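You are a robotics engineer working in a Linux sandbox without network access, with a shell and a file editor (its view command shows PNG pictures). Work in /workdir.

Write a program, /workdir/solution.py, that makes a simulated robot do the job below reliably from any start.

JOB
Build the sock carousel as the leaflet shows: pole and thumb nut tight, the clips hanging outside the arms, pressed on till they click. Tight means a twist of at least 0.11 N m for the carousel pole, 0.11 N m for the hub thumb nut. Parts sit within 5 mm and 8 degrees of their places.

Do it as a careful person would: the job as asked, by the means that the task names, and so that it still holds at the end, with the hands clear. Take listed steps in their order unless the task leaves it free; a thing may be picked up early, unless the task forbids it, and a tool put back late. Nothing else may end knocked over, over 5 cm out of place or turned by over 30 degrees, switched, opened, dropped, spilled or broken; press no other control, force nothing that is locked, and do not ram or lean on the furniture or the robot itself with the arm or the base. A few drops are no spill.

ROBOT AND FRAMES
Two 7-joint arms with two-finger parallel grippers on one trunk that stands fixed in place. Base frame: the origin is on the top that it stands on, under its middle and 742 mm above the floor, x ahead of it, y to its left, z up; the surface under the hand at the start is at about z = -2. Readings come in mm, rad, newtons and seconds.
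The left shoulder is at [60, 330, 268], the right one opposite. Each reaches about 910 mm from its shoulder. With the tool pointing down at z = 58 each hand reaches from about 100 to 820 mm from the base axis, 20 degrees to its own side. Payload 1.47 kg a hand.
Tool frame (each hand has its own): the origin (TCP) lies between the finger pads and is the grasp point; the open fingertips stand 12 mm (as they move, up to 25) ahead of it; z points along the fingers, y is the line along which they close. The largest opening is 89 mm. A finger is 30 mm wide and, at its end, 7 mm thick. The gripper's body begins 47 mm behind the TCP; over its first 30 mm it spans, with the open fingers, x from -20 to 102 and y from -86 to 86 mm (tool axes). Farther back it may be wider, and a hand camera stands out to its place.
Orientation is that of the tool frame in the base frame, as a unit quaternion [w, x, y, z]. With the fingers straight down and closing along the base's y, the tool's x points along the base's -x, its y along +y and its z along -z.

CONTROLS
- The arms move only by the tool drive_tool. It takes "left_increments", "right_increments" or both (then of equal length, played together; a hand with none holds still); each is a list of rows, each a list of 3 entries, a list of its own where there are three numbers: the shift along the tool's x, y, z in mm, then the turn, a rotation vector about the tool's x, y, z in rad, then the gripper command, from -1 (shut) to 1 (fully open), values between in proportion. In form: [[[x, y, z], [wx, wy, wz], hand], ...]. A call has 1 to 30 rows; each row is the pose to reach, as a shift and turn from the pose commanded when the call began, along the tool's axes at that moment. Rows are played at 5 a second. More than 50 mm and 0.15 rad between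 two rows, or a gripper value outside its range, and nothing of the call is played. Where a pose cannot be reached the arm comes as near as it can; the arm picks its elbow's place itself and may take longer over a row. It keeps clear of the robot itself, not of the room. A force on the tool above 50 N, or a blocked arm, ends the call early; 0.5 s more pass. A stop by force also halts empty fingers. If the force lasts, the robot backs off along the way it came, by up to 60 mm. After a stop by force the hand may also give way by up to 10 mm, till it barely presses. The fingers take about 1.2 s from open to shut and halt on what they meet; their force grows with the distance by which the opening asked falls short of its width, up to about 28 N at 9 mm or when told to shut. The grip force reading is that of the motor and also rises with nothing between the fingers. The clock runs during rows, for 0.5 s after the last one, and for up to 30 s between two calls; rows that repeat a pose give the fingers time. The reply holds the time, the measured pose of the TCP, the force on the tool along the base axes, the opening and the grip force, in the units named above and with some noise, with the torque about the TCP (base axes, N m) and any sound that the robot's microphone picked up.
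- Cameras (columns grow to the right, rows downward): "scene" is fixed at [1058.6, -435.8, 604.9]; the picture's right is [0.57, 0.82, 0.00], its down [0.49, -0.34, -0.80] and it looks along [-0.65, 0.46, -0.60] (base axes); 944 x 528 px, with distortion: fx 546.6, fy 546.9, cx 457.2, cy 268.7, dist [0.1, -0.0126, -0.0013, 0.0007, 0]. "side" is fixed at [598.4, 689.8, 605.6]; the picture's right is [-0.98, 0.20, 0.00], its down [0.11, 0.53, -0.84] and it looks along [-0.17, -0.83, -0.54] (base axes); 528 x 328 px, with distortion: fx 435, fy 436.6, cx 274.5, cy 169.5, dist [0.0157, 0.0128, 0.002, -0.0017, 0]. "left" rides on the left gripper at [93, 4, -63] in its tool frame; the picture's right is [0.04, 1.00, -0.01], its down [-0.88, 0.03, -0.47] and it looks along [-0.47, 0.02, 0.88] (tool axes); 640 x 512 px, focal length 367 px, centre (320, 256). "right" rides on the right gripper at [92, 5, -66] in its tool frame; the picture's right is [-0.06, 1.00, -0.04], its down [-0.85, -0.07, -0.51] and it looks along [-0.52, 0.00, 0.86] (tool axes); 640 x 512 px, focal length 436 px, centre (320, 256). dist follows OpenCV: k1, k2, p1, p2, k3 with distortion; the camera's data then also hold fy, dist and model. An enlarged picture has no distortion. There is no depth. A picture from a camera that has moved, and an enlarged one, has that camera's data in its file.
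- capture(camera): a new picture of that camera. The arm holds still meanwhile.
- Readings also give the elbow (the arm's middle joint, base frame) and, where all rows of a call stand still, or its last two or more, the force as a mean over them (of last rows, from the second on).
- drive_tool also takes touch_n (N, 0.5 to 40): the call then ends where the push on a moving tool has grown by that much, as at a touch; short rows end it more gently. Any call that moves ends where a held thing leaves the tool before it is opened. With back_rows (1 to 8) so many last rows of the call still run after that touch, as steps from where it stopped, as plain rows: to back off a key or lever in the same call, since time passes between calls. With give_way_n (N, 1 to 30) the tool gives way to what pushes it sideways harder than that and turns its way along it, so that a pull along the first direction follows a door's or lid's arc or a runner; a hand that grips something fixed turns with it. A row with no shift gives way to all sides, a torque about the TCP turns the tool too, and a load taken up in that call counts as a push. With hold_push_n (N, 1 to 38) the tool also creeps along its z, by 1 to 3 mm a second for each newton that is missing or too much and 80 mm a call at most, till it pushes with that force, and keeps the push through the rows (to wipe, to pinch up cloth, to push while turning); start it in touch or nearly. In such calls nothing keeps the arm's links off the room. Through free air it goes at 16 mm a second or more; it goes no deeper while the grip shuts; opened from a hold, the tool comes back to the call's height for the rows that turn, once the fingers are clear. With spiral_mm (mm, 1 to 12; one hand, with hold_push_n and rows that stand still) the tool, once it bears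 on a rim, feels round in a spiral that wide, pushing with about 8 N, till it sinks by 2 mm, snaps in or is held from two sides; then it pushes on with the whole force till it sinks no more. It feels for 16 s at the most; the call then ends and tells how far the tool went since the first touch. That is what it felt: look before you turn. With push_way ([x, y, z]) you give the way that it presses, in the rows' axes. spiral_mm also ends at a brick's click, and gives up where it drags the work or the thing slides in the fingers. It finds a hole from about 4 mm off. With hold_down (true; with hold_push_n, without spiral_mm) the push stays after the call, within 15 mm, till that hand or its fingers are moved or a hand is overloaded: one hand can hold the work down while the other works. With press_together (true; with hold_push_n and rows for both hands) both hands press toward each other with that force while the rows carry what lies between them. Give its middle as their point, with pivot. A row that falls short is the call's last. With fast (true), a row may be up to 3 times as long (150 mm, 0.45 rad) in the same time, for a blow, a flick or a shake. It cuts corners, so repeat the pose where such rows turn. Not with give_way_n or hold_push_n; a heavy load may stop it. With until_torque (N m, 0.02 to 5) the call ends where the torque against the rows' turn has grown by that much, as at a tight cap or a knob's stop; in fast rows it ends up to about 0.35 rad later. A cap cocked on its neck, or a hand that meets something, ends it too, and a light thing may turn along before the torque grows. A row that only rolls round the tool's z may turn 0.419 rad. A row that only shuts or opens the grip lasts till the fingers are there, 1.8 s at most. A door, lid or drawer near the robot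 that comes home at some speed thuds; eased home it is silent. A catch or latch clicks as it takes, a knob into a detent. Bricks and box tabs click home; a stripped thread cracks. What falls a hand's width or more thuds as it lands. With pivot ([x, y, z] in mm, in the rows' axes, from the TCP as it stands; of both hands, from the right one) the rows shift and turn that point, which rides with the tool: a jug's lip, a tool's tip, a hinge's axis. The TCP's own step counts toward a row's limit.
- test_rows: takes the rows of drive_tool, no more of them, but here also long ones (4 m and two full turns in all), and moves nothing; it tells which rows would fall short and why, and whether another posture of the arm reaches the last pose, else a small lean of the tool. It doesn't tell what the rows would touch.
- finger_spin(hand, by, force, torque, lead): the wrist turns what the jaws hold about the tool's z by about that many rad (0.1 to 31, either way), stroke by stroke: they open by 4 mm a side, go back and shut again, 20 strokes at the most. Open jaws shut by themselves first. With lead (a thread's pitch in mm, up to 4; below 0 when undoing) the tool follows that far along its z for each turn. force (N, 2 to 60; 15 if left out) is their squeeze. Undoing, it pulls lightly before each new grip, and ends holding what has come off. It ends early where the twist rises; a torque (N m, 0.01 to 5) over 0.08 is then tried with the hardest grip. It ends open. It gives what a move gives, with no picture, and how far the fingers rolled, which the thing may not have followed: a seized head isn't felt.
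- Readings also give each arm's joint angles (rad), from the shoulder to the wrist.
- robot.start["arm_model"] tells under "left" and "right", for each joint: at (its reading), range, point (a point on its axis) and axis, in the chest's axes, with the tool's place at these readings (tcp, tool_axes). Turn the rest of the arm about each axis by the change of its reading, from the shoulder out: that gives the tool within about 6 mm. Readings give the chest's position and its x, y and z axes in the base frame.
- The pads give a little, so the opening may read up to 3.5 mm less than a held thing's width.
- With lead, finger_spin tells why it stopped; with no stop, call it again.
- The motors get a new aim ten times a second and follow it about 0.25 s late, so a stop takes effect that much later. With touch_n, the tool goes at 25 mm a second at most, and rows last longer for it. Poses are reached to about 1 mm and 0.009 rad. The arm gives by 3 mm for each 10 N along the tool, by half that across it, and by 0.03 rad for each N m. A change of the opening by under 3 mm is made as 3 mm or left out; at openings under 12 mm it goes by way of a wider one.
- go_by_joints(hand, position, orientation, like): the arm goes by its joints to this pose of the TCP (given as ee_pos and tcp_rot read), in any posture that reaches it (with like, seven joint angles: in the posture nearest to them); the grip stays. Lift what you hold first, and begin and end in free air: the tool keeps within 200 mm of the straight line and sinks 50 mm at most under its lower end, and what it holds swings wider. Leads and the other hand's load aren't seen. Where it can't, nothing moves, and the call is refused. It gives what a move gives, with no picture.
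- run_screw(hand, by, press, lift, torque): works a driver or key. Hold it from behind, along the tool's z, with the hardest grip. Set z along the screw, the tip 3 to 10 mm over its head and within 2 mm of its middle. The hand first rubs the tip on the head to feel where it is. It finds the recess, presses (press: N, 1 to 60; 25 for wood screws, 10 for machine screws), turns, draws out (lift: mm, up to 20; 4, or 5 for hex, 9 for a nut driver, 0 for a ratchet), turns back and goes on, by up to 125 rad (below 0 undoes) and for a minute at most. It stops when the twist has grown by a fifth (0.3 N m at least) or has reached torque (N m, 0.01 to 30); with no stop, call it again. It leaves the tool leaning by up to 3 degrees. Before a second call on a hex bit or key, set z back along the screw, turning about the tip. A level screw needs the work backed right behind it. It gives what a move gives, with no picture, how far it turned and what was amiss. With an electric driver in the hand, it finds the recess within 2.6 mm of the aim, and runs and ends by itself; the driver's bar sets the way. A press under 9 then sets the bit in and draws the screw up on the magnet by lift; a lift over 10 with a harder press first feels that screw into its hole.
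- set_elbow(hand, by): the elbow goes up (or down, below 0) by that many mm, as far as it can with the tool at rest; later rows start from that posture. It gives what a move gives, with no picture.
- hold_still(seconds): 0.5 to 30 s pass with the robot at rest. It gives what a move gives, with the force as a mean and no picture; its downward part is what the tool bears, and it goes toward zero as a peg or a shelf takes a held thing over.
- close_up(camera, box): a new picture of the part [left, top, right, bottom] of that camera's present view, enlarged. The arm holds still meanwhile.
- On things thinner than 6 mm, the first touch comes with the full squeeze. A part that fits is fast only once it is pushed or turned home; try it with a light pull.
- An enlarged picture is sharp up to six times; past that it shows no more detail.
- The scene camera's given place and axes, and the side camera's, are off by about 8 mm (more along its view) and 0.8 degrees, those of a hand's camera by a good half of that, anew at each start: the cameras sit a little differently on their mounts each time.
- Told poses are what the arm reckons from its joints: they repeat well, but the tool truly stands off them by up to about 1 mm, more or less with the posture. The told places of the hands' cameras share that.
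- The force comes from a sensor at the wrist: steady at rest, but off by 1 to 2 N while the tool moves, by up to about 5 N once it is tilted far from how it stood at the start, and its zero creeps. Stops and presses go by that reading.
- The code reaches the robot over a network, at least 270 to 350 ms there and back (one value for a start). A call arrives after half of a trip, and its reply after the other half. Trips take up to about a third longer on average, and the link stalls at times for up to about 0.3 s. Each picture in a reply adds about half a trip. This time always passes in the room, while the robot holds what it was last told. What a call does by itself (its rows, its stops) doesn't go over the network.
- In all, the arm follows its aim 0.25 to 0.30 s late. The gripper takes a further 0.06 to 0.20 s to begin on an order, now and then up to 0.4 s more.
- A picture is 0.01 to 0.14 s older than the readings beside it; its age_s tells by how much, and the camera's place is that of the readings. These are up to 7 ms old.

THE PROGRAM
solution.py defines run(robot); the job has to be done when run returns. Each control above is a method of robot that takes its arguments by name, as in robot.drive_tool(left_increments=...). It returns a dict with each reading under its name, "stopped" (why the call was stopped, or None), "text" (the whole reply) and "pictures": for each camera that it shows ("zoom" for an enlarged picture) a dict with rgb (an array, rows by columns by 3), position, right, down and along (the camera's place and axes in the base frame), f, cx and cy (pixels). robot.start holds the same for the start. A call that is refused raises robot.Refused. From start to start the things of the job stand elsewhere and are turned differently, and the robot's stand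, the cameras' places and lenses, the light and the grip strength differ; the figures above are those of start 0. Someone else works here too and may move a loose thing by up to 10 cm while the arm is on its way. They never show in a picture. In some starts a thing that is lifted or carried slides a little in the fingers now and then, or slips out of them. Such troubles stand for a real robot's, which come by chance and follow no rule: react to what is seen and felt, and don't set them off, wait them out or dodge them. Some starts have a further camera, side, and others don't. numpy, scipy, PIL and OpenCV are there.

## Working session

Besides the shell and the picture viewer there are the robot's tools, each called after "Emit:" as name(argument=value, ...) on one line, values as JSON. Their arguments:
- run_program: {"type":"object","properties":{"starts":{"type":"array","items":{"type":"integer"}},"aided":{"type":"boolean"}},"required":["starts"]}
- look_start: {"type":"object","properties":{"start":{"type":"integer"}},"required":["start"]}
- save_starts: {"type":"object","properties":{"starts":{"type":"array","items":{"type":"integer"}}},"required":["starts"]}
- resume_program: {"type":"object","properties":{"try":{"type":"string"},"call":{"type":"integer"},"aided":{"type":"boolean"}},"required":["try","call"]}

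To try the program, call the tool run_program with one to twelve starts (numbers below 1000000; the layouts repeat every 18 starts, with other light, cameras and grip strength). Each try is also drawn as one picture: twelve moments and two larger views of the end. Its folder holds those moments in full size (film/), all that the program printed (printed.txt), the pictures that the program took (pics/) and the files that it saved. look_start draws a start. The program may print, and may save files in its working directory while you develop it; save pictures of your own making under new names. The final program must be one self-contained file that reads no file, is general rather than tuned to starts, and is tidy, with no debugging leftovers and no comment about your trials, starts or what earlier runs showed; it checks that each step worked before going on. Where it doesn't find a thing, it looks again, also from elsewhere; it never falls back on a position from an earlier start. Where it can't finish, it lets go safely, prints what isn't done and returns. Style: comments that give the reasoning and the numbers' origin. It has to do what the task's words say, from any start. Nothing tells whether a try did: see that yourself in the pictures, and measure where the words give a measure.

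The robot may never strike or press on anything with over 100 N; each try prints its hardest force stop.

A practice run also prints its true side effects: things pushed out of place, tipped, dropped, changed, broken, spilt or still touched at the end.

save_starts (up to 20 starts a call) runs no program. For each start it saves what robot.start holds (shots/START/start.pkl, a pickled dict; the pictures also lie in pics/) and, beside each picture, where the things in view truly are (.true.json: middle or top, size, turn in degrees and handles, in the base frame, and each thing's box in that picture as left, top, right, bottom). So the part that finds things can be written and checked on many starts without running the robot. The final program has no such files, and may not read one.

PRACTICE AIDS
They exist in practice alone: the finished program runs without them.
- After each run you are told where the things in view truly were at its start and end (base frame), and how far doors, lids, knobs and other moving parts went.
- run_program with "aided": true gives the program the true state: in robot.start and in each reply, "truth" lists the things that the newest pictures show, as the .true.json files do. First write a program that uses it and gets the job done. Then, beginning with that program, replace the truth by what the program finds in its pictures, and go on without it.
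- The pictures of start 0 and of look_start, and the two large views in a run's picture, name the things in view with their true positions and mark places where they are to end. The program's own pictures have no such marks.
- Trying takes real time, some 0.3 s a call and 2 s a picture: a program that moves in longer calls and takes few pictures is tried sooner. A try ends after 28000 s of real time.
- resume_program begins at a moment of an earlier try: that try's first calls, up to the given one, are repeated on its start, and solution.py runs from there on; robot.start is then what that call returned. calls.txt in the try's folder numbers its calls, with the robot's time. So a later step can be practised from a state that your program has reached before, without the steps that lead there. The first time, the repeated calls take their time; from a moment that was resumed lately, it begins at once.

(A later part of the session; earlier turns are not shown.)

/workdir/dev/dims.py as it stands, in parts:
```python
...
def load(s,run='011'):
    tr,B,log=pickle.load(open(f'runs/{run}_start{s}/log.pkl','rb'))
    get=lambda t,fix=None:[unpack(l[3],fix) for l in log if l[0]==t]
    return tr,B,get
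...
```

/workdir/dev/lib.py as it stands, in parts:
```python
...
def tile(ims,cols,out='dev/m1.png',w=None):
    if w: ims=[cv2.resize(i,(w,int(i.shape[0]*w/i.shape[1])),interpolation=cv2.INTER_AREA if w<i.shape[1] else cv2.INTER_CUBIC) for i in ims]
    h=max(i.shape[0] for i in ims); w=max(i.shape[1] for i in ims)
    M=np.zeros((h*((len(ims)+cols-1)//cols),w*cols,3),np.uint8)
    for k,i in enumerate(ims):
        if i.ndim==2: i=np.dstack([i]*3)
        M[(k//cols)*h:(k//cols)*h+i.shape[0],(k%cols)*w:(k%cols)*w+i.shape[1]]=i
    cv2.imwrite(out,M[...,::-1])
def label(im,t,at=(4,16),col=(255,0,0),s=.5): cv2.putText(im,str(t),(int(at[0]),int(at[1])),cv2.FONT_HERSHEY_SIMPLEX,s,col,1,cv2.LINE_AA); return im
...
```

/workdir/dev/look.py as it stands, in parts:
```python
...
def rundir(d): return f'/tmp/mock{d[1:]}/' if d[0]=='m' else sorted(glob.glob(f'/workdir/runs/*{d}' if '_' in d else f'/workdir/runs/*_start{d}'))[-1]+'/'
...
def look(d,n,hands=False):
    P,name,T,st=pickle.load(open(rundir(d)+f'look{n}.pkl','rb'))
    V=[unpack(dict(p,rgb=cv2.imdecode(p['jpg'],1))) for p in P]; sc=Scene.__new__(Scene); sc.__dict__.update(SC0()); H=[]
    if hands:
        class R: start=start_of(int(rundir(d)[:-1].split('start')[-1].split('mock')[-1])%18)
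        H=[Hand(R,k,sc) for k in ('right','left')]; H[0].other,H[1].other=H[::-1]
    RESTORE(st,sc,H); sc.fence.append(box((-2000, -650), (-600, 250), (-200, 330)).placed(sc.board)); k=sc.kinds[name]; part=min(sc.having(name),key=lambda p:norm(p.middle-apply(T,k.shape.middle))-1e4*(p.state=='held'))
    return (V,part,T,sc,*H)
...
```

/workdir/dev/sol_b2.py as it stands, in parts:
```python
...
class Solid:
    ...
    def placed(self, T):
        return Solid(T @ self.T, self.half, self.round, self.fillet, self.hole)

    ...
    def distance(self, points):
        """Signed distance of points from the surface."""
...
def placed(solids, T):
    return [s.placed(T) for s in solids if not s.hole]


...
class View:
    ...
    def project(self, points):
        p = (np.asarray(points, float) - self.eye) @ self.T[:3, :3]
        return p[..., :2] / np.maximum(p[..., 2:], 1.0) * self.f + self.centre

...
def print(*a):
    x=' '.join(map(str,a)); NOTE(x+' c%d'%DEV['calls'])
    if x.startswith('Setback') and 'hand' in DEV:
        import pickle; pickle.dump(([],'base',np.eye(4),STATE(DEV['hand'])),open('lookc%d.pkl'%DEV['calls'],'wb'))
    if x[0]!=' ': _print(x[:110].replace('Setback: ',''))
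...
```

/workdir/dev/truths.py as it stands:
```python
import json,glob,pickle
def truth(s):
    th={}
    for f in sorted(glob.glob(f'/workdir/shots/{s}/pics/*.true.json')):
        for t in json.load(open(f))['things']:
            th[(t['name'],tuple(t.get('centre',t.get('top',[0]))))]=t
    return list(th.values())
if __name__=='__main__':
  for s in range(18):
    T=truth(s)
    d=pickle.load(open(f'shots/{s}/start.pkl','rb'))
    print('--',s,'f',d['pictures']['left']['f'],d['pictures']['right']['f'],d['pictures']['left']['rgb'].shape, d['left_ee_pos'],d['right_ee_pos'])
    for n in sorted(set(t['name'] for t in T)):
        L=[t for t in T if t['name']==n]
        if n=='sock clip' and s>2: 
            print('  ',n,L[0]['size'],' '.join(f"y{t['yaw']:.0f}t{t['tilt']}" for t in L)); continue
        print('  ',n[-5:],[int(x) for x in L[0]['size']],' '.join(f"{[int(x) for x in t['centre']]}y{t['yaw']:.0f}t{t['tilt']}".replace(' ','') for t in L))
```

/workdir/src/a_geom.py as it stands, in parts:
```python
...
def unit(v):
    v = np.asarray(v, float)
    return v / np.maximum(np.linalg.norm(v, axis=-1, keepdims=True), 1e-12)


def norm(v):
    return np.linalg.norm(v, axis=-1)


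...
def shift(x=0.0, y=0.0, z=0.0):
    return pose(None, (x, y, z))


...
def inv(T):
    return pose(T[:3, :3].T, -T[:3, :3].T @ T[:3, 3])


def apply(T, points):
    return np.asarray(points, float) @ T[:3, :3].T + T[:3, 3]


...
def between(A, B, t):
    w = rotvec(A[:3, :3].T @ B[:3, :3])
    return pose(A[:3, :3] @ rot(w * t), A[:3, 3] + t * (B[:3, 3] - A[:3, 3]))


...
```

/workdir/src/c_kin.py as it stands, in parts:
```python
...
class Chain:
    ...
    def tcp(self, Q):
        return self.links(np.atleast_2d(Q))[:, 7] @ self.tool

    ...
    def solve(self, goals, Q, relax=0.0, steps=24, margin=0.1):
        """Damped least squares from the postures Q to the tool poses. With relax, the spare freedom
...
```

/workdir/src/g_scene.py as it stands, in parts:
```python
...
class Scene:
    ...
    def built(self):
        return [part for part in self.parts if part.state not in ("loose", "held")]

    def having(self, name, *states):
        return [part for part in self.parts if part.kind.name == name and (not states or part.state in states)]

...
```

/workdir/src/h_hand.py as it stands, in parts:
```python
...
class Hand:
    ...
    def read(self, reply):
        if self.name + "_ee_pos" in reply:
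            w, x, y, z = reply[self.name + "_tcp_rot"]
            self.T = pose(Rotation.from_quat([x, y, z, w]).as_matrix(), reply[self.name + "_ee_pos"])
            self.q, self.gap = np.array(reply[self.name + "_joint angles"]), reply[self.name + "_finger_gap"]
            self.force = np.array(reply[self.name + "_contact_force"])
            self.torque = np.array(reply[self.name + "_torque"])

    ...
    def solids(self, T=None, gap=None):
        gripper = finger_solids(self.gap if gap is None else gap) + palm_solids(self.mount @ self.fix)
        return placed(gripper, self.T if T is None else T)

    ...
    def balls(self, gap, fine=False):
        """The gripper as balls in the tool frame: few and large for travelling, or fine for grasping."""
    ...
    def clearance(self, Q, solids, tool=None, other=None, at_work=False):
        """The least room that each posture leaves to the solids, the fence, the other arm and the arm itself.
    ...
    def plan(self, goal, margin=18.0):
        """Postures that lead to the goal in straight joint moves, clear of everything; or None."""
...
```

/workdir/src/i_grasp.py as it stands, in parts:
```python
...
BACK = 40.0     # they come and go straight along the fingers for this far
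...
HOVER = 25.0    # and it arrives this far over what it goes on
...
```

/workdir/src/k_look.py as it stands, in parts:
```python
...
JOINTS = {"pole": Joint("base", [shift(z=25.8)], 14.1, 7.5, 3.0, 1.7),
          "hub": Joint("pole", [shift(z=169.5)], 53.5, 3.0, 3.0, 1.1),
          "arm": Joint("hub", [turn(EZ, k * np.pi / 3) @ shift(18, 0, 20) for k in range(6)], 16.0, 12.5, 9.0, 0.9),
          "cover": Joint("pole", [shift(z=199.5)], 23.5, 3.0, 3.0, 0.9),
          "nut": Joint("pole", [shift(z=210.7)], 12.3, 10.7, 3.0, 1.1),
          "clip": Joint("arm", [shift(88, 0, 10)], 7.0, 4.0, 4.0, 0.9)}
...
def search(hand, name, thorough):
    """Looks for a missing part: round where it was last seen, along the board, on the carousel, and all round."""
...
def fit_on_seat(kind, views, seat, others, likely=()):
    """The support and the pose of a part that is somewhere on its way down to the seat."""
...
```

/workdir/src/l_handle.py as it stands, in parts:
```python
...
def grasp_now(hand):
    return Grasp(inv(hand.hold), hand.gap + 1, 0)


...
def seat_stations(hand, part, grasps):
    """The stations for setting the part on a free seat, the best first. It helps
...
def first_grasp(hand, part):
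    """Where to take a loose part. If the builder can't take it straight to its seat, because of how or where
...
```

```bash
cd /workdir && cat > dev/t_g2.py <<'E'
from look import *
np.set_printoptions(precision=1,suppress=True,linewidth=200)
V,part,T,sc,hand,L=look('123','92',True); part.T=T
st=first_grasp(hand,part); T=st.tool@shift(-4.1,4.4,-36.9); print(T[:3,3], hand.q)
for p in sc.having('clip','fitted')+sc.having('arm','fitted'):
    c=apply(inv(T)@p.T,p.kind.shape.core)
    if norm(c[:,:2]).min()<110: print(p.kind.name,c.min(0),c.max(0), p.middle)
(q,),_=hand.chain.solve(st.tool@shift(z=-40),[st.q]); hand.gap=40
car=[s for p in sc.built() for s in p.solids()]
for seed in range(2):
    hand.random=np.random.default_rng(seed); a=hand.q
    for b in hand.plan(q):
        Q=np.linspace(a,b,12); print('move',b, hand.clearance(Q,sc.solids())); a=b
E
./py dev/t_g2.py; sed -n 1110,1121p runs/037_start123/calls.txt; ls runs/037_start123/pics | sed -n '1,3p;$p'; ls runs/037_start123/pics | wc -l; grep -n "def draw\|def tile\|def label\|def start_of" -A8 dev/lib.py | head -60
```

```text
[ 683.2 -178.9  115.1] [ 0.1  0.4 -0.3  2.2  1.7  1.  -2.5]
clip [ -99.2   -8.9 -110.5] [-60.   17.8 -54.9] [ 631.4 -199.1  212.1]
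arm [-162.3  -54.  -100.4] [-78.7   7.7 -49. ] [ 584.6 -181.3  218.7]
move [-0.6 -0.8 -0.3  1.7  0.5  1.4 -1.9] [36.8 25.7 40.  40.  40.  40.  40.  40.  40.  40.  40.  32.6]
move [ 0.4  0.8 -0.1  1.1 -0.1  1.4  0.1] [32.6 40.  40.  40.  40.  40.  40.  40.  40.  40.  28.7 25.9]
move [0.2 1.1 0.  0.7 0.  1.7 0. ] [25.9 27.4 25.3 22.6 20.3 18.5 17.4 16.7 16.2 16.4 15.6 14.6]
move [-0.2  0.2 -0.1  0.9  0.2  1.5 -2. ] [36.8 30.  23.1 27.8 40.  40.  40.  40.  40.  40.  40.  40. ]
move [ 0.3  1.  -0.1  0.7 -0.1  1.7  0.1] [40.  40.  40.  40.  40.  40.  40.  40.  36.8 24.2 29.5 25.6]
move [0.2 1.1 0.  0.7 0.  1.7 0. ] [25.6 26.3 27.  26.8 26.2 24.1 21.5 19.2 17.6 16.5 15.3 14.6]
1110 2075.8 s close_up
1111 2079.1 s go_by_joints
1112 2081.6 s go_by_joints
1113 2082.0 s close_up
1114 2085.3 s drive_tool
1115 2088.6 s go_by_joints
1116 2092.2 s go_by_joints
1117 2092.5 s close_up
1118 2094.2 s drive_tool
1119 2095.3 s drive_tool
1120 2096.6 s drive_tool
1121 2098.3 s go_by_joints
000_left.json
000_left.png
000_right.json
995_zoom.png
712
6:def start_of(s): return pickle.load(open(f'/workdir/shots/{s}/start.pkl','rb'))
7:def tile(ims,cols,out='dev/m1.png',w=None):
8-    if w: ims=[cv2.resize(i,(w,int(i.shape[0]*w/i.shape[1])),interpolation=cv2.INTER_AREA if w<i.shape[1] else cv2.INTER_CUBIC) for i in ims]
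9-    h=max(i.shape[0] for i in ims); w=max(i.shape[1] for i in ims)
10-    M=np.zeros((h*((len(ims)+cols-1)//cols),w*cols,3),np.uint8)
11-    for k,i in enumerate(ims):
12-        if i.ndim==2: i=np.dstack([i]*3)
13-        M[(k//cols)*h:(k//cols)*h+i.shape[0],(k%cols)*w:(k%cols)*w+i.shape[1]]=i
14-    cv2.imwrite(out,M[...,::-1])
15:def label(im,t,at=(4,16),col=(255,0,0),s=.5): cv2.putText(im,str(t),(int(at[0]),int(at[1])),cv2.FONT_HERSHEY_SIMPLEX,s,col,1,cv2.LINE_AA); return im
16-def unpack(p,fix=None):
17-    v=View(p,fix,p.get('white',1.0),[Solid(*b) for b in p['blockers']])
18-    if fix is None: v.T=p['T']
19-    return v
20:def draw(view,shape,T,im=None,S=1.0,others=(),col=None,within=0.4):
21-    if im is None: im=cv2.resize(view.rgb,None,fx=S,fy=S,interpolation=cv2.INTER_CUBIC)
22-    vis=shape.visible(view,T,others)
23-    if len(vis[0])<4: return im
24-    e=Edges(view,shape,T,within,vis)
25-    for p,ok in zip((e.pixels+.5)*S-.5,(e.strength>.3)&(np.abs(e.offset)<e.reach)):
26-        cv2.circle(im,(int(p[0]*16),int(p[1]*16)),18,col or ((0,255,0) if ok else (255,0,255)),-1,cv2.LINE_AA,4)
27-    return im
28-exec(open("/workdir/dev/note.py").read())
```

```bash
cd /workdir && cat > dev/t_g3.py <<'E'
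from look import *
def wire(im,v,s,col):
    c=np.array(list(itertools.product((-1,1),repeat=3)))*s.half; P=np.array([v.project(p) for p in apply(s.T,c)])
    for i in range(8):
        for j in range(i):
            if bin(i^j).count('1')==1: cv2.line(im,tuple(P[i].astype(int).tolist()),tuple(P[j].astype(int).tolist()),col,1,cv2.LINE_AA)
ims=[]
for d in ['123','138','132','124']:
  for n in range(8,100):
    try: P,name,T,st=pickle.load(open(rundir(d)+f'look{n}.pkl','rb'))
    except: continue
    h=st['hands']['right']
    if h['load'] is None or len(P)<2: continue
    for k,p in enumerate(P[1:]):
        if norm(p['position']-h['T'][:3,3])<400: continue
        way=unit(p['position']-h['T'][:3,3])@h['T'][:3,:3]
        q=apply(inv(p['T'])@h['T'],np.array([-55.,0,-100])); px=q[:2]/q[2]*p['f']+(p['cx'],p['cy'])
        if abs(way[0])<0.3 and abs(way[1])>.6 and 0<px[0]<2*p['cx'] and -20<px[1]<2*p['cy']: ims.append((abs(way[0])-px[1]/1000,d,n,k+1))
out=[]
for _,d,n,k in sorted(ims)[:8:2]:
    V,part,T,sc,R,L=look(d,n,True); im=V[k].rgb.copy()
    for s in R.solids()[10:]: wire(im,V[k],s,(0,255,0))
    out.append(label(im,f'{d}:{n}'))
print(len(ims)); tile(out,2,w=700)
E
./py dev/t_g3.py
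```

```text
0Traceback (most recent call last):
  File "/workdir/dev/t_g3.py", line 24, in <module>
    print(len(ims)); tile(out,2,w=700)
                     ~~~~^^^^^^^^^^^^^
  File "/workdir/dev/lib.py", line 9, in tile
    h=max(i.shape[0] for i in ims); w=max(i.shape[1] for i in ims)
ValueError: max() iterable argument is empty
```

View /workdir/dev/m1.png

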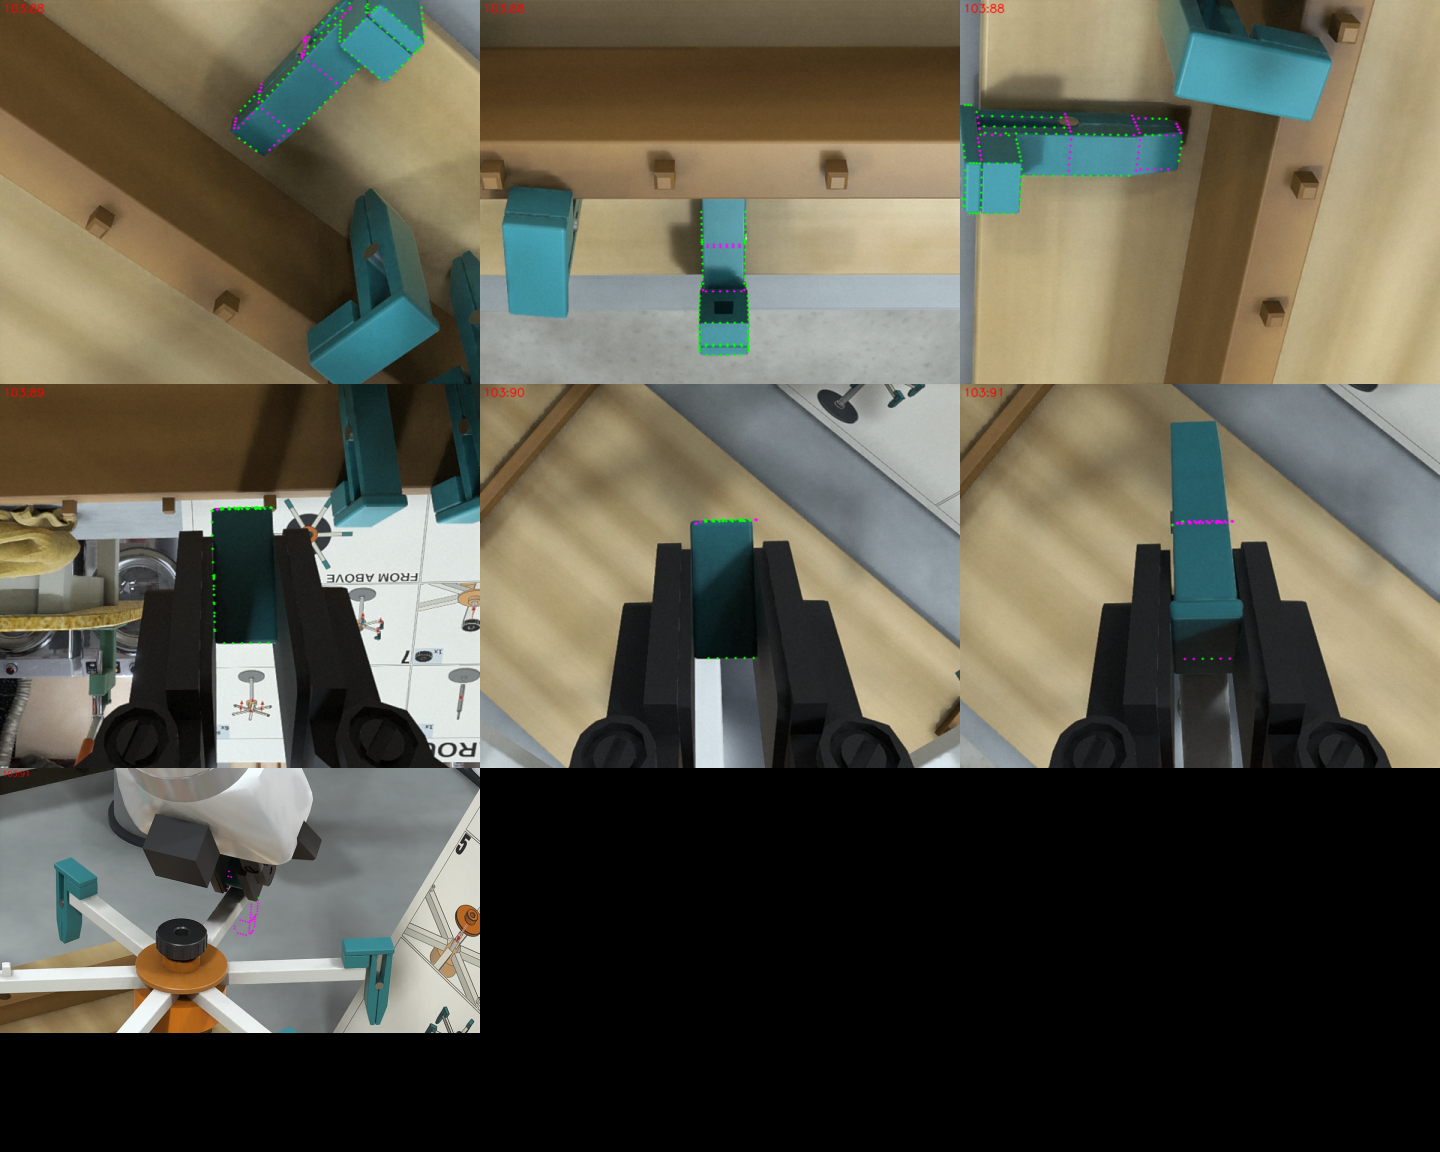

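```bash
cd /workdir && cat > dev/t_g3.py <<'E'
from look import *
def wire(im,v,s,col,o,S):
    c=np.array(list(itertools.product((-1,1),repeat=3)))*s.half; P=(np.array([v.project(p) for p in apply(s.T,c)])+.5-o)*S-.5
    for i in range(8):
        for j in range(i):
            if bin(i^j).count('1')==1: cv2.line(im,tuple(P[i].astype(int).tolist()),tuple(P[j].astype(int).tolist()),col,1,cv2.LINE_AA)
ims=[]
for d in ['123','138','132','124','125','126','128','131','133','136','137']:
  for n in range(8,110):
    try: P,name,T,st=pickle.load(open(rundir(d)+f'look{n}.pkl','rb'))
    except: continue
    h=st['hands']['right']
    if h['load'] is None or len(P)<2: continue
    for k,p in enumerate(P[1:]):
        if norm(p['position']-h['T'][:3,3])<400: continue
        way=unit(p['position']-apply(h['T'],np.array([-55.,0,-100])))@h['T'][:3,:3]
        q=apply(inv(p['T'])@h['T'],np.array([-55.,0,-100])); px=q[:2]/q[2]*p['f']+(p['cx'],p['cy'])
        if 30<px[0]<2*p['cx']-30 and 40<px[1]<2*p['cy'] and way[0]<0.2: ims.append((abs(way[0]),d,n,k+1))
out=[]; seen=[]
for w,d,n,k in sorted(ims):
    if (d,round(w,1)) in seen or len(out)==4: continue
    seen.append((d,round(w,1)))
    V,part,T,sc,R,L=look(d,n,True); im=V[k].rgb.copy()
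    for s in R.solids()[10:13]: wire(im,V[k],s,(0,255,0),0,1)
    out.append(label(im,f'{d}:{n} {w:.2f}'))
print(len(ims)); tile(out,2,w=640)
E
./py dev/t_g3.py
```

```text
44
```

View /workdir/dev/m1.png

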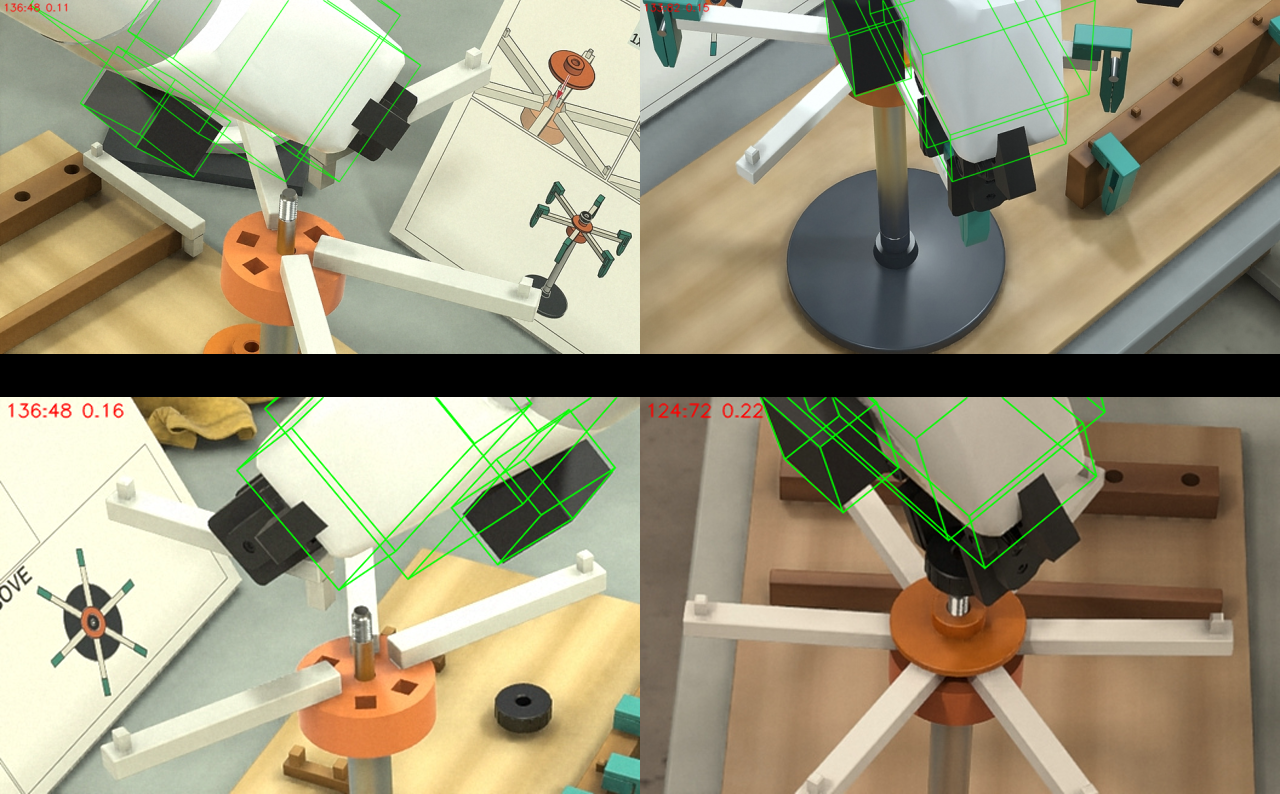

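```bash
cd /workdir && ls runs/037_start123 | grep -v pkl; ls runs/037_start123/pics | grep -E "^111[0-9]|^112[0-9]"; cat runs/037_start123/pics/1117_zoom.json | head -c 600; echo; grep -l "go_by_joints" dev/*.py exp/*.py | head -20
```

```text
calls.txt
film
film.png
log.txt
pics
printed.txt
solution.py
1110_zoom.json
1110_zoom.png
1121_zoom.json
1121_zoom.png
1122_zoom.json
1122_zoom.png

dev/mock.py
dev/sol_b1.py
dev/sol_b2.py
exp/base0.pycat: runs/037_start123/pics/1117_zoom.json: No such file or directory
```

```bash
cd /workdir && cat > dev/yawjump.py <<'E'
import re,glob,sys
# hub yaw jumps between consecutive looks, with what was done in between
for f in sorted(glob.glob('runs/03[167]_start*/log.txt')):
    last=None; between=[]
    for l in open(f):
        m=re.search(r'#(\d+) c(\d+) .*yaw(-?\d+)',l); w=l.split()
        if m:
            y=int(m[3]); tag=' '.join(w[:2])[:12]+'#'+m[1]
            if last is not None:
                d=(y-last[0]+180)%360-180
                if abs(d)>=3 and not any(b in('try','spin','pressed') for b in between): print(f[5:-8],last[1],'->',tag,d,[b for b in between if b in('seize','put','Setback:','STOP','set')])
            last=(y,tag); between=[]
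        elif w: between.append(w[0])
E
python3 dev/yawjump.py
```

```text
031_start88 watcher [-0.#48 -> inspect arm#49 -6 []
031_start88 held 0.70#50 -> held 0.72#51 8 ['put']
031_start95 held 0.71#38 -> held 0.69#39 -5 []
031_start95 held 0.69#39 -> held 0.60#40 123 ['put']
031_start95 held 0.60#40 -> held 0.60#41 13 ['put']
031_start95 held 0.60#41 -> held 0.74#42 10 ['put']
031_start95 held 0.74#42 -> held 0.74#43 4 []
031_start95 inspect arm#59 -> watcher [-0.#60 22 ['Setback:', 'set', 'STOP']
037_start123 inspect clip#92 -> inspect clip#93 31 ['seize', 'STOP', 'Setback:']
037_start123 held 0.24#99 -> held 0.14#100 20 []
037_start123 held 0.68#111 -> held 0.52#112 4 ['put']
037_start125 held 0.60#38 -> held 0.65#39 53 ['put']
037_start136 inspect arm#63 -> held 0.60#64 18 ['seize']
037_start138 held 0.73#83 -> held 0.68#84 11 ['put']
```

```bash
cd /workdir && cat > dev/t_p.py <<'E'
from look import *
np.set_printoptions(precision=1,suppress=True,linewidth=200)
def exact(hand,q,built):
    T=hand.chain.tcp(q)[0]; res=[]
    G=[('grip%d'%k,g) for k,g in enumerate(hand.solids(T))]+([('load',s) for s in placed(hand.load.kind.solids,T@hand.hold)] if hand.load else [])
    for k,g in G:
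        b=g.balls(4); res+=[((s.distance(b[:,:3])-b[:,3]).min(),k,p.kind.name) for p,s in built if s.distance(g.T[:3,3])<130]
    for k,b in enumerate(hand.chain.balls(q)[0]): res+=[(s.distance(b[:3])-b[3],'link%d'%k,p.kind.name) for p,s in built]
    return min(res)
if __name__=='__main__':
  for spec in sys.argv[1:]:
    d,n=spec.split(':')
    V,part,T,sc,hand,L=look(d,n,True); built=[(p,s) for p in sc.built() for s in p.solids() if p.kind.name!='base']
    if hand.load:
        st=seat_stations(hand,part,[grasp_now(hand)])[0]; G=shift(z=JOINTS[part.kind.name].entry+HOVER)@st.tool
    else:
        part.T=T; st=first_grasp(hand,part); G=st.tool@shift(z=-BACK); hand=st.hand; hand.gap=st.opening
        print('  at station',[ '%.0f %s %s'%exact(hand,hand.chain.solve(shift(z=z)@st.tool,[st.q])[0][0],built) for z in (0,30,60)])
    (q,),_=hand.chain.solve(G,[st.q]); print(spec,'from %.0f %s %s'%exact(hand,hand.q,built),'to %.0f %s %s'%exact(hand,q,built), hand.clearance([hand.q,q],sc.solids()))
    for seed in range(3):
        hand.random=np.random.default_rng(seed); a=hand.q; out=[]; t=time.time(); path=hand.plan(q); t=time.time()-t
        for b in path or []:
            out.append('%.0f %s %s'%min(exact(hand,x,built) for x in np.linspace(a,b,25)[1:])); a=b
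        print('   ',out,'%.1fs'%t)
        if len(out)==1: break
E
sed -i '1a import time' dev/t_p.py; timeout 500 ./py dev/t_p.py 125:38 136:63 138:83 88:50 95:39 123:92
```

```text
125:38 from 56 grip11 arm to 10 load pole [40.   9.8]
    ['54 grip11 arm', '10 load pole'] 0.0s
    ['54 grip11 arm', '10 load pole'] 0.0s
    ['54 grip11 arm', '10 load pole'] 0.0s
  at station ['16 link16 arm', '16 grip13 arm', '14 grip13 arm']
136:63 from 217 link6 arm to 15 link16 arm [26.7 15.1]
    ['22 grip13 arm', '14 grip13 arm'] 0.1s
    ['22 grip13 arm', '14 grip13 arm'] 0.1s
    ['22 grip13 arm', '14 grip13 arm'] 0.1s
138:83 from 3 grip13 arm to 27 load pole [ 4.7 25.4]
    ['2 grip13 arm', '34 grip13 arm', '27 load pole'] 0.4s
    ['3 grip13 arm', '22 load pole'] 1.0s
    ['2 grip13 arm', '24 load pole'] 0.3s
88:50 from 92 grip13 hub to 10 load pole [40.   9.4]
    ['61 grip13 arm', '10 load pole'] 0.0s
    ['61 grip13 arm', '10 load pole'] 0.0s
    ['61 grip13 arm', '10 load pole'] 0.0s
95:39 from -1 load arm to 10 load pole [-1.5  9.3]
    ['0 load pole'] 0.0s
  at station ['7 grip12 clip', '2 grip12 clip', '2 grip12 clip']
123:92 from 36 grip13 arm to 12 grip12 clip [36.8 14.6]
    ['27 grip4 arm', '26 grip10 clip', '12 grip12 clip'] 0.4s
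    ['21 grip4 arm', '21 grip11 clip', '12 grip12 clip'] 0.5s
    ['29 grip4 arm', '12 grip12 clip'] 0.2s
```

```bash
cd /workdir && cat > dev/sink.py <<'E'
import re,glob,numpy as np
rows=[]
for f in sorted(glob.glob('runs/03[167]_start*/log.txt')+glob.glob('runs/028_start*/log.txt')):
    L=open(f).read().split('\n'); kind=None; seq=[]; cur=None
    for l in L:
        w=l.replace('[',' ').replace(']',' ').split()
        if not w: continue
        if w[0]=='put': kind=w[1]
        if kind!='arm': continue
        if w[0]=='.': seq.append((float(w[1]),float(w[4])))
        elif w[0]=='try':
            first=[(h+.5,F) for h,F in seq]; seq=[]; ent=float(w[6]); at=[float(x) for x in w[-2:]]
        elif w[0]=='set' and w[1]=='arm':
            al=first+[(h+7,F) for h,F in seq]; seq=[]
            t=next((h for h,F in al if F>2.5),np.nan)
            cur=dict(f=f[5:-8],touch=t-ent,feel=first[-1][0]-ent,end=al[-1][0],F=al[-1][1],sunk1=t-first[-1][0],sunk=t-al[-1][0],at=np.hypot(*at)); 
        elif w[0]=='pressed' and cur: cur['pressed']=float(w[3]); seq=[]
        elif w[0]=='seat' and w[1]=='arm' and cur: cur['ok']=float(w[3]); rows.append(cur); cur=None
print(len(rows))
for k in ('touch','feel','end','F','sunk1','sunk','at','pressed'):
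    v=np.array([r.get(k,np.nan) for r in rows if r['ok']>.5]); print(k,np.nanpercentile(v,[0,1,3,10,50,90,97,99,100]).round(1))
for r in rows:
    if r['ok']<.5 or r['sunk']<2.2 or r['touch']>1.8 or r['end']>9.5 or r['F']<7: print({k:round(float(v),1) if k!='f' else v for k,v in r.items()})
E
python3 dev/sink.py
```

```text
138
touch [-5.9 -5.7 -5.4 -5.  -3.1 -1.9 -1.6 -1.6 -1.5]
feel [-17.  -15.9 -15.3 -10.3  -7.1  -5.8  -4.9  -3.9  -3.3]
end [-1.5 -0.6  0.2  4.3  6.2  6.9  7.   7.5  8.3]
F [ 3.6  6.2  8.7  9.2 12.1 15.4 16.4 16.5 17.3]
sunk1 [ 0.2  1.5  1.6  2.3  4.   6.8 10.6 11.4 13. ]
sunk [ 3.2  3.4  3.6  4.2  6.3  8.1 10.6 11.4 13. ]
at [0.1 0.1 0.2 0.4 0.9 1.4 1.8 2.5 4.6]
pressed [-2.6 -2.5 -2.1 -1.7 -0.9 -0.2  0.1  0.4  0.5]
{'f': '036_start109', 'touch': -5.4, 'feel': -16.0, 'end': -0.8, 'F': 5.1, 'sunk1': 10.6, 'sunk': 10.6, 'at': 1.8, 'pressed': -2.2, 'ok': 0.9}
{'f': '036_start121', 'touch': -5.9, 'feel': -17.0, 'end': -1.5, 'F': 3.6, 'sunk1': 11.1, 'sunk': 11.1, 'at': 1.7, 'pressed': -1.1, 'ok': 0.9}
{'f': '037_start135', 'touch': -3.7, 'feel': -3.7, 'end': 11.4, 'F': 17.6, 'sunk1': 0.0, 'sunk': 0.0, 'at': 0.5, 'pressed': -3.5, 'ok': 0.2}
{'f': '037_start135', 'touch': 5.0, 'feel': -17.1, 'end': -2.1, 'F': 4.6, 'sunk1': 22.2, 'sunk': 22.2, 'at': 3.3, 'pressed': -2.5, 'ok': 0.2}
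```

```bash
cd /workdir && cat > dev/agr.py <<'E'
import re,glob,numpy as np,collections as C
R=C.defaultdict(list); F=C.defaultdict(list)
for f in sorted(glob.glob('runs/03[167]_start*/log.txt')):
    L=open(f).read().split('\n'); prev=''
    for i,l in enumerate(L[:-2]):
        if l.startswith('  refit') and L[i+1].startswith('  hold'):
            a=[float(x) for x in re.search(r'\((.*)\)',l)[1].split()]; R[L[i+1].split()[1]].append((max(a),f[5:8]+':'+f[14:-8],re.search('#\d+',L[i+2])[0]))
        if l.startswith('put '): kind=l.split()[1]
        if l.startswith('    .') and not prev.startswith('    .'): first=float(l.split()[1])+.5
        if l.startswith('  try'): F[kind].append((round(first-float(l.split(' of ')[1].split()[0]),1),f[14:-8]))
        prev=l
for k,v in R.items(): print(k,len(v),np.percentile([x[0] for x in v],[10,50]).round(2),sorted(v)[:7])
for k,v in F.items(): print(k,sorted(v)[-4:])
E
python3 dev/agr.py; cat > dev/t_f.py <<'E'
from look import *
import re
for d in sys.argv[1:]:
    ns=re.findall(r'seat (?:clip|nut) .*#(\d+)',open(rundir(d)+'log.txt').read()); out=[]
    for n in ns[-5:]:
        V,part,T,sc=look(d,n)
        out.append(' '.join('%.2f'%fit_on_seat(p.kind,V,p.parent.T@p.seat,sc.solids([p]),[p.T])[0] for p in sc.having('clip','fitted')))
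    print(d,' | '.join(out))
E
(./py dev/t_f.py 123 124 125 126 128 131 & ./py dev/t_f.py 132 133 136 137 138 111; wait)
```

```text
pole 81 [0.81 0.87] [(0.79, '031:99', '#5'), (0.79, '037:126', '#7'), (0.8, '037:126', '#12'), (0.8, '037:126', '#9'), (0.8, '037:132', '#10'), (0.81, '031:87', '#5'), (0.81, '036:120', '#8')]
hub 78 [0.79 0.83] [(0.74, '036:108', '#13'), (0.75, '036:109', '#13'), (0.78, '031:100', '#19'), (0.79, '031:100', '#20'), (0.79, '031:104', '#20'), (0.79, '031:99', '#13'), (0.79, '036:121', '#19')]
arm 436 [0.59 0.72] [(0.33, '031:95', '#42'), (0.36, '031:95', '#41'), (0.42, '031:95', '#40'), (0.45, '031:95', '#38'), (0.45, '031:95', '#43'), (0.45, '037:123', '#51'), (0.46, '037:138', '#47')]
cover 75 [0.56 0.61] [(0.5, '036:112', '#64'), (0.5, '036:112', '#65'), (0.51, '037:126', '#69'), (0.53, '037:131', '#74'), (0.54, '031:99', '#58'), (0.55, '037:126', '#68'), (0.56, '031:87', '#60')]
nut 71 [0.55 0.63] [(0.16, '037:138', '#85'), (0.16, '037:138', '#86'), (0.17, '037:138', '#84'), (0.5, '037:126', '#76'), (0.53, '037:126', '#75'), (0.53, '037:131', '#81'), (0.54, '036:112', '#70')]
clip 442 [0.71 0.77] [(0.1, '037:123', '#99'), (0.23, '037:123', '#95'), (0.25, '031:103', '#90'), (0.31, '037:123', '#96'), (0.38, '037:123', '#100'), (0.38, '037:123', '#112'), (0.51, '031:89', '#94')]
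pole [(2.5, '99'), (2.6, '93'), (2.7, '111'), (2.7, '87')]
hub [(2.6, '119'), (2.6, '125'), (2.6, '135'), (2.9, '103')]
arm [(3.0, '95'), (3.1, '112'), (3.1, '131'), (5.3, '135')]
cover [(2.5, '116'), (2.6, '113'), (2.8, '136'), (2.8, '91')]
nut [(2.7, '112'), (2.7, '116'), (2.8, '92'), (2.9, '132')]
clip [(3.0, '126'), (3.1, '98'), (3.2, '123'), (3.2, '126')]
132 0.80 0.64 0.69 | 0.66 0.73 0.70 0.73 | 0.70 0.68 0.88 0.70 0.75 | 0.76 0.74 0.72 0.63 0.73 0.71 | 0.74 0.74 0.72 0.73 0.69 0.66
133 0.73 0.73 0.70 | 0.73 0.71 0.67 0.67 | 0.67 0.67 0.79 0.76 0.65 | 0.69 0.71 0.75 0.77 0.76 0.68 | 0.73 0.69 0.70 0.78 0.70 0.70
136 0.67 0.65 0.67 | 0.70 0.65 0.68 0.73 | 0.72 0.71 0.64 0.71 0.71 | 0.72 0.75 0.67 0.78 0.67 0.67 | 0.74 0.67 0.73 0.78 0.73 0.73
137 0.70 0.74 0.75 | 0.72 0.71 0.67 0.75 | 0.76 0.69 0.74 0.74 0.76 | 0.80 0.71 0.77 0.75 0.76 0.77 | 0.75 0.76 0.70 0.78 0.69 0.67
138 0.79 0.68 0.68 | 0.76 0.67 0.71 0.70 | 0.72 0.72 0.76 0.76 0.67 | 0.75 0.64 0.77 0.73 0.73 0.67 | 0.76 0.75 0.71 0.74 0.63 0.68
111 0.70 0.75 0.75 | 0.70 0.68 0.71 0.73 | 0.69 0.67 0.70 0.79 0.63 | 0.71 0.70 0.72 0.78 0.71 0.81 | 0.69 0.83 0.68 0.73 0.77 0.70
123 0.69 0.66 0.70 | 0.73 0.67 0.71 0.66 | 0.72 0.75 0.69 0.79 0.11 | 0.72 0.69 0.64 0.73 0.13 0.65 | 0.68 0.14 0.69 0.79 0.70 0.71
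124 0.70 0.74 0.70 | 0.69 0.68 0.66 0.63 | 0.69 0.74 0.66 0.73 0.69 | 0.69 0.72 0.72 0.72 0.64 0.71 | 0.63 0.69 0.72 0.70 0.73 0.65
125 0.67 0.69 0.71 | 0.62 0.66 0.68 0.75 | 0.66 0.75 0.69 0.72 0.75 | 0.65 0.63 0.67 0.66 0.64 0.72 | 0.61 0.66 0.72 0.73 0.59 0.72
126 0.70 0.63 0.68 | 0.69 0.70 0.76 0.66 | 0.72 0.74 0.75 0.76 0.70 | 0.76 0.67 0.73 0.72 0.67 0.73 | 0.71 0.76 0.82 0.63 0.66 0.72
128 0.74 0.67 0.78 | 0.71 0.75 0.76 0.78 | 0.74 0.70 0.76 0.73 0.80 | 0.73 0.75 0.75 0.75 0.75 0.76 | 0.72 0.74 0.81 0.70 0.73 0.77
131 0.63 0.62 0.69 | 0.71 0.68 0.67 0.66 | 0.65 0.63 0.70 0.79 0.68 | 0.68 0.73 0.58 0.67 0.68 0.67 | 0.69 0.71 0.67 0.62 0.61 0.71/workdir/dev/agr.py:7: SyntaxWarning: invalid escape sequence '\d'
  a=[float(x) for x in re.search(r'\((.*)\)',l)[1].split()]; R[L[i+1].split()[1]].append((max(a),f[5:8]+':'+f[14:-8],re.search('#\d+',L[i+2])[0]))
```

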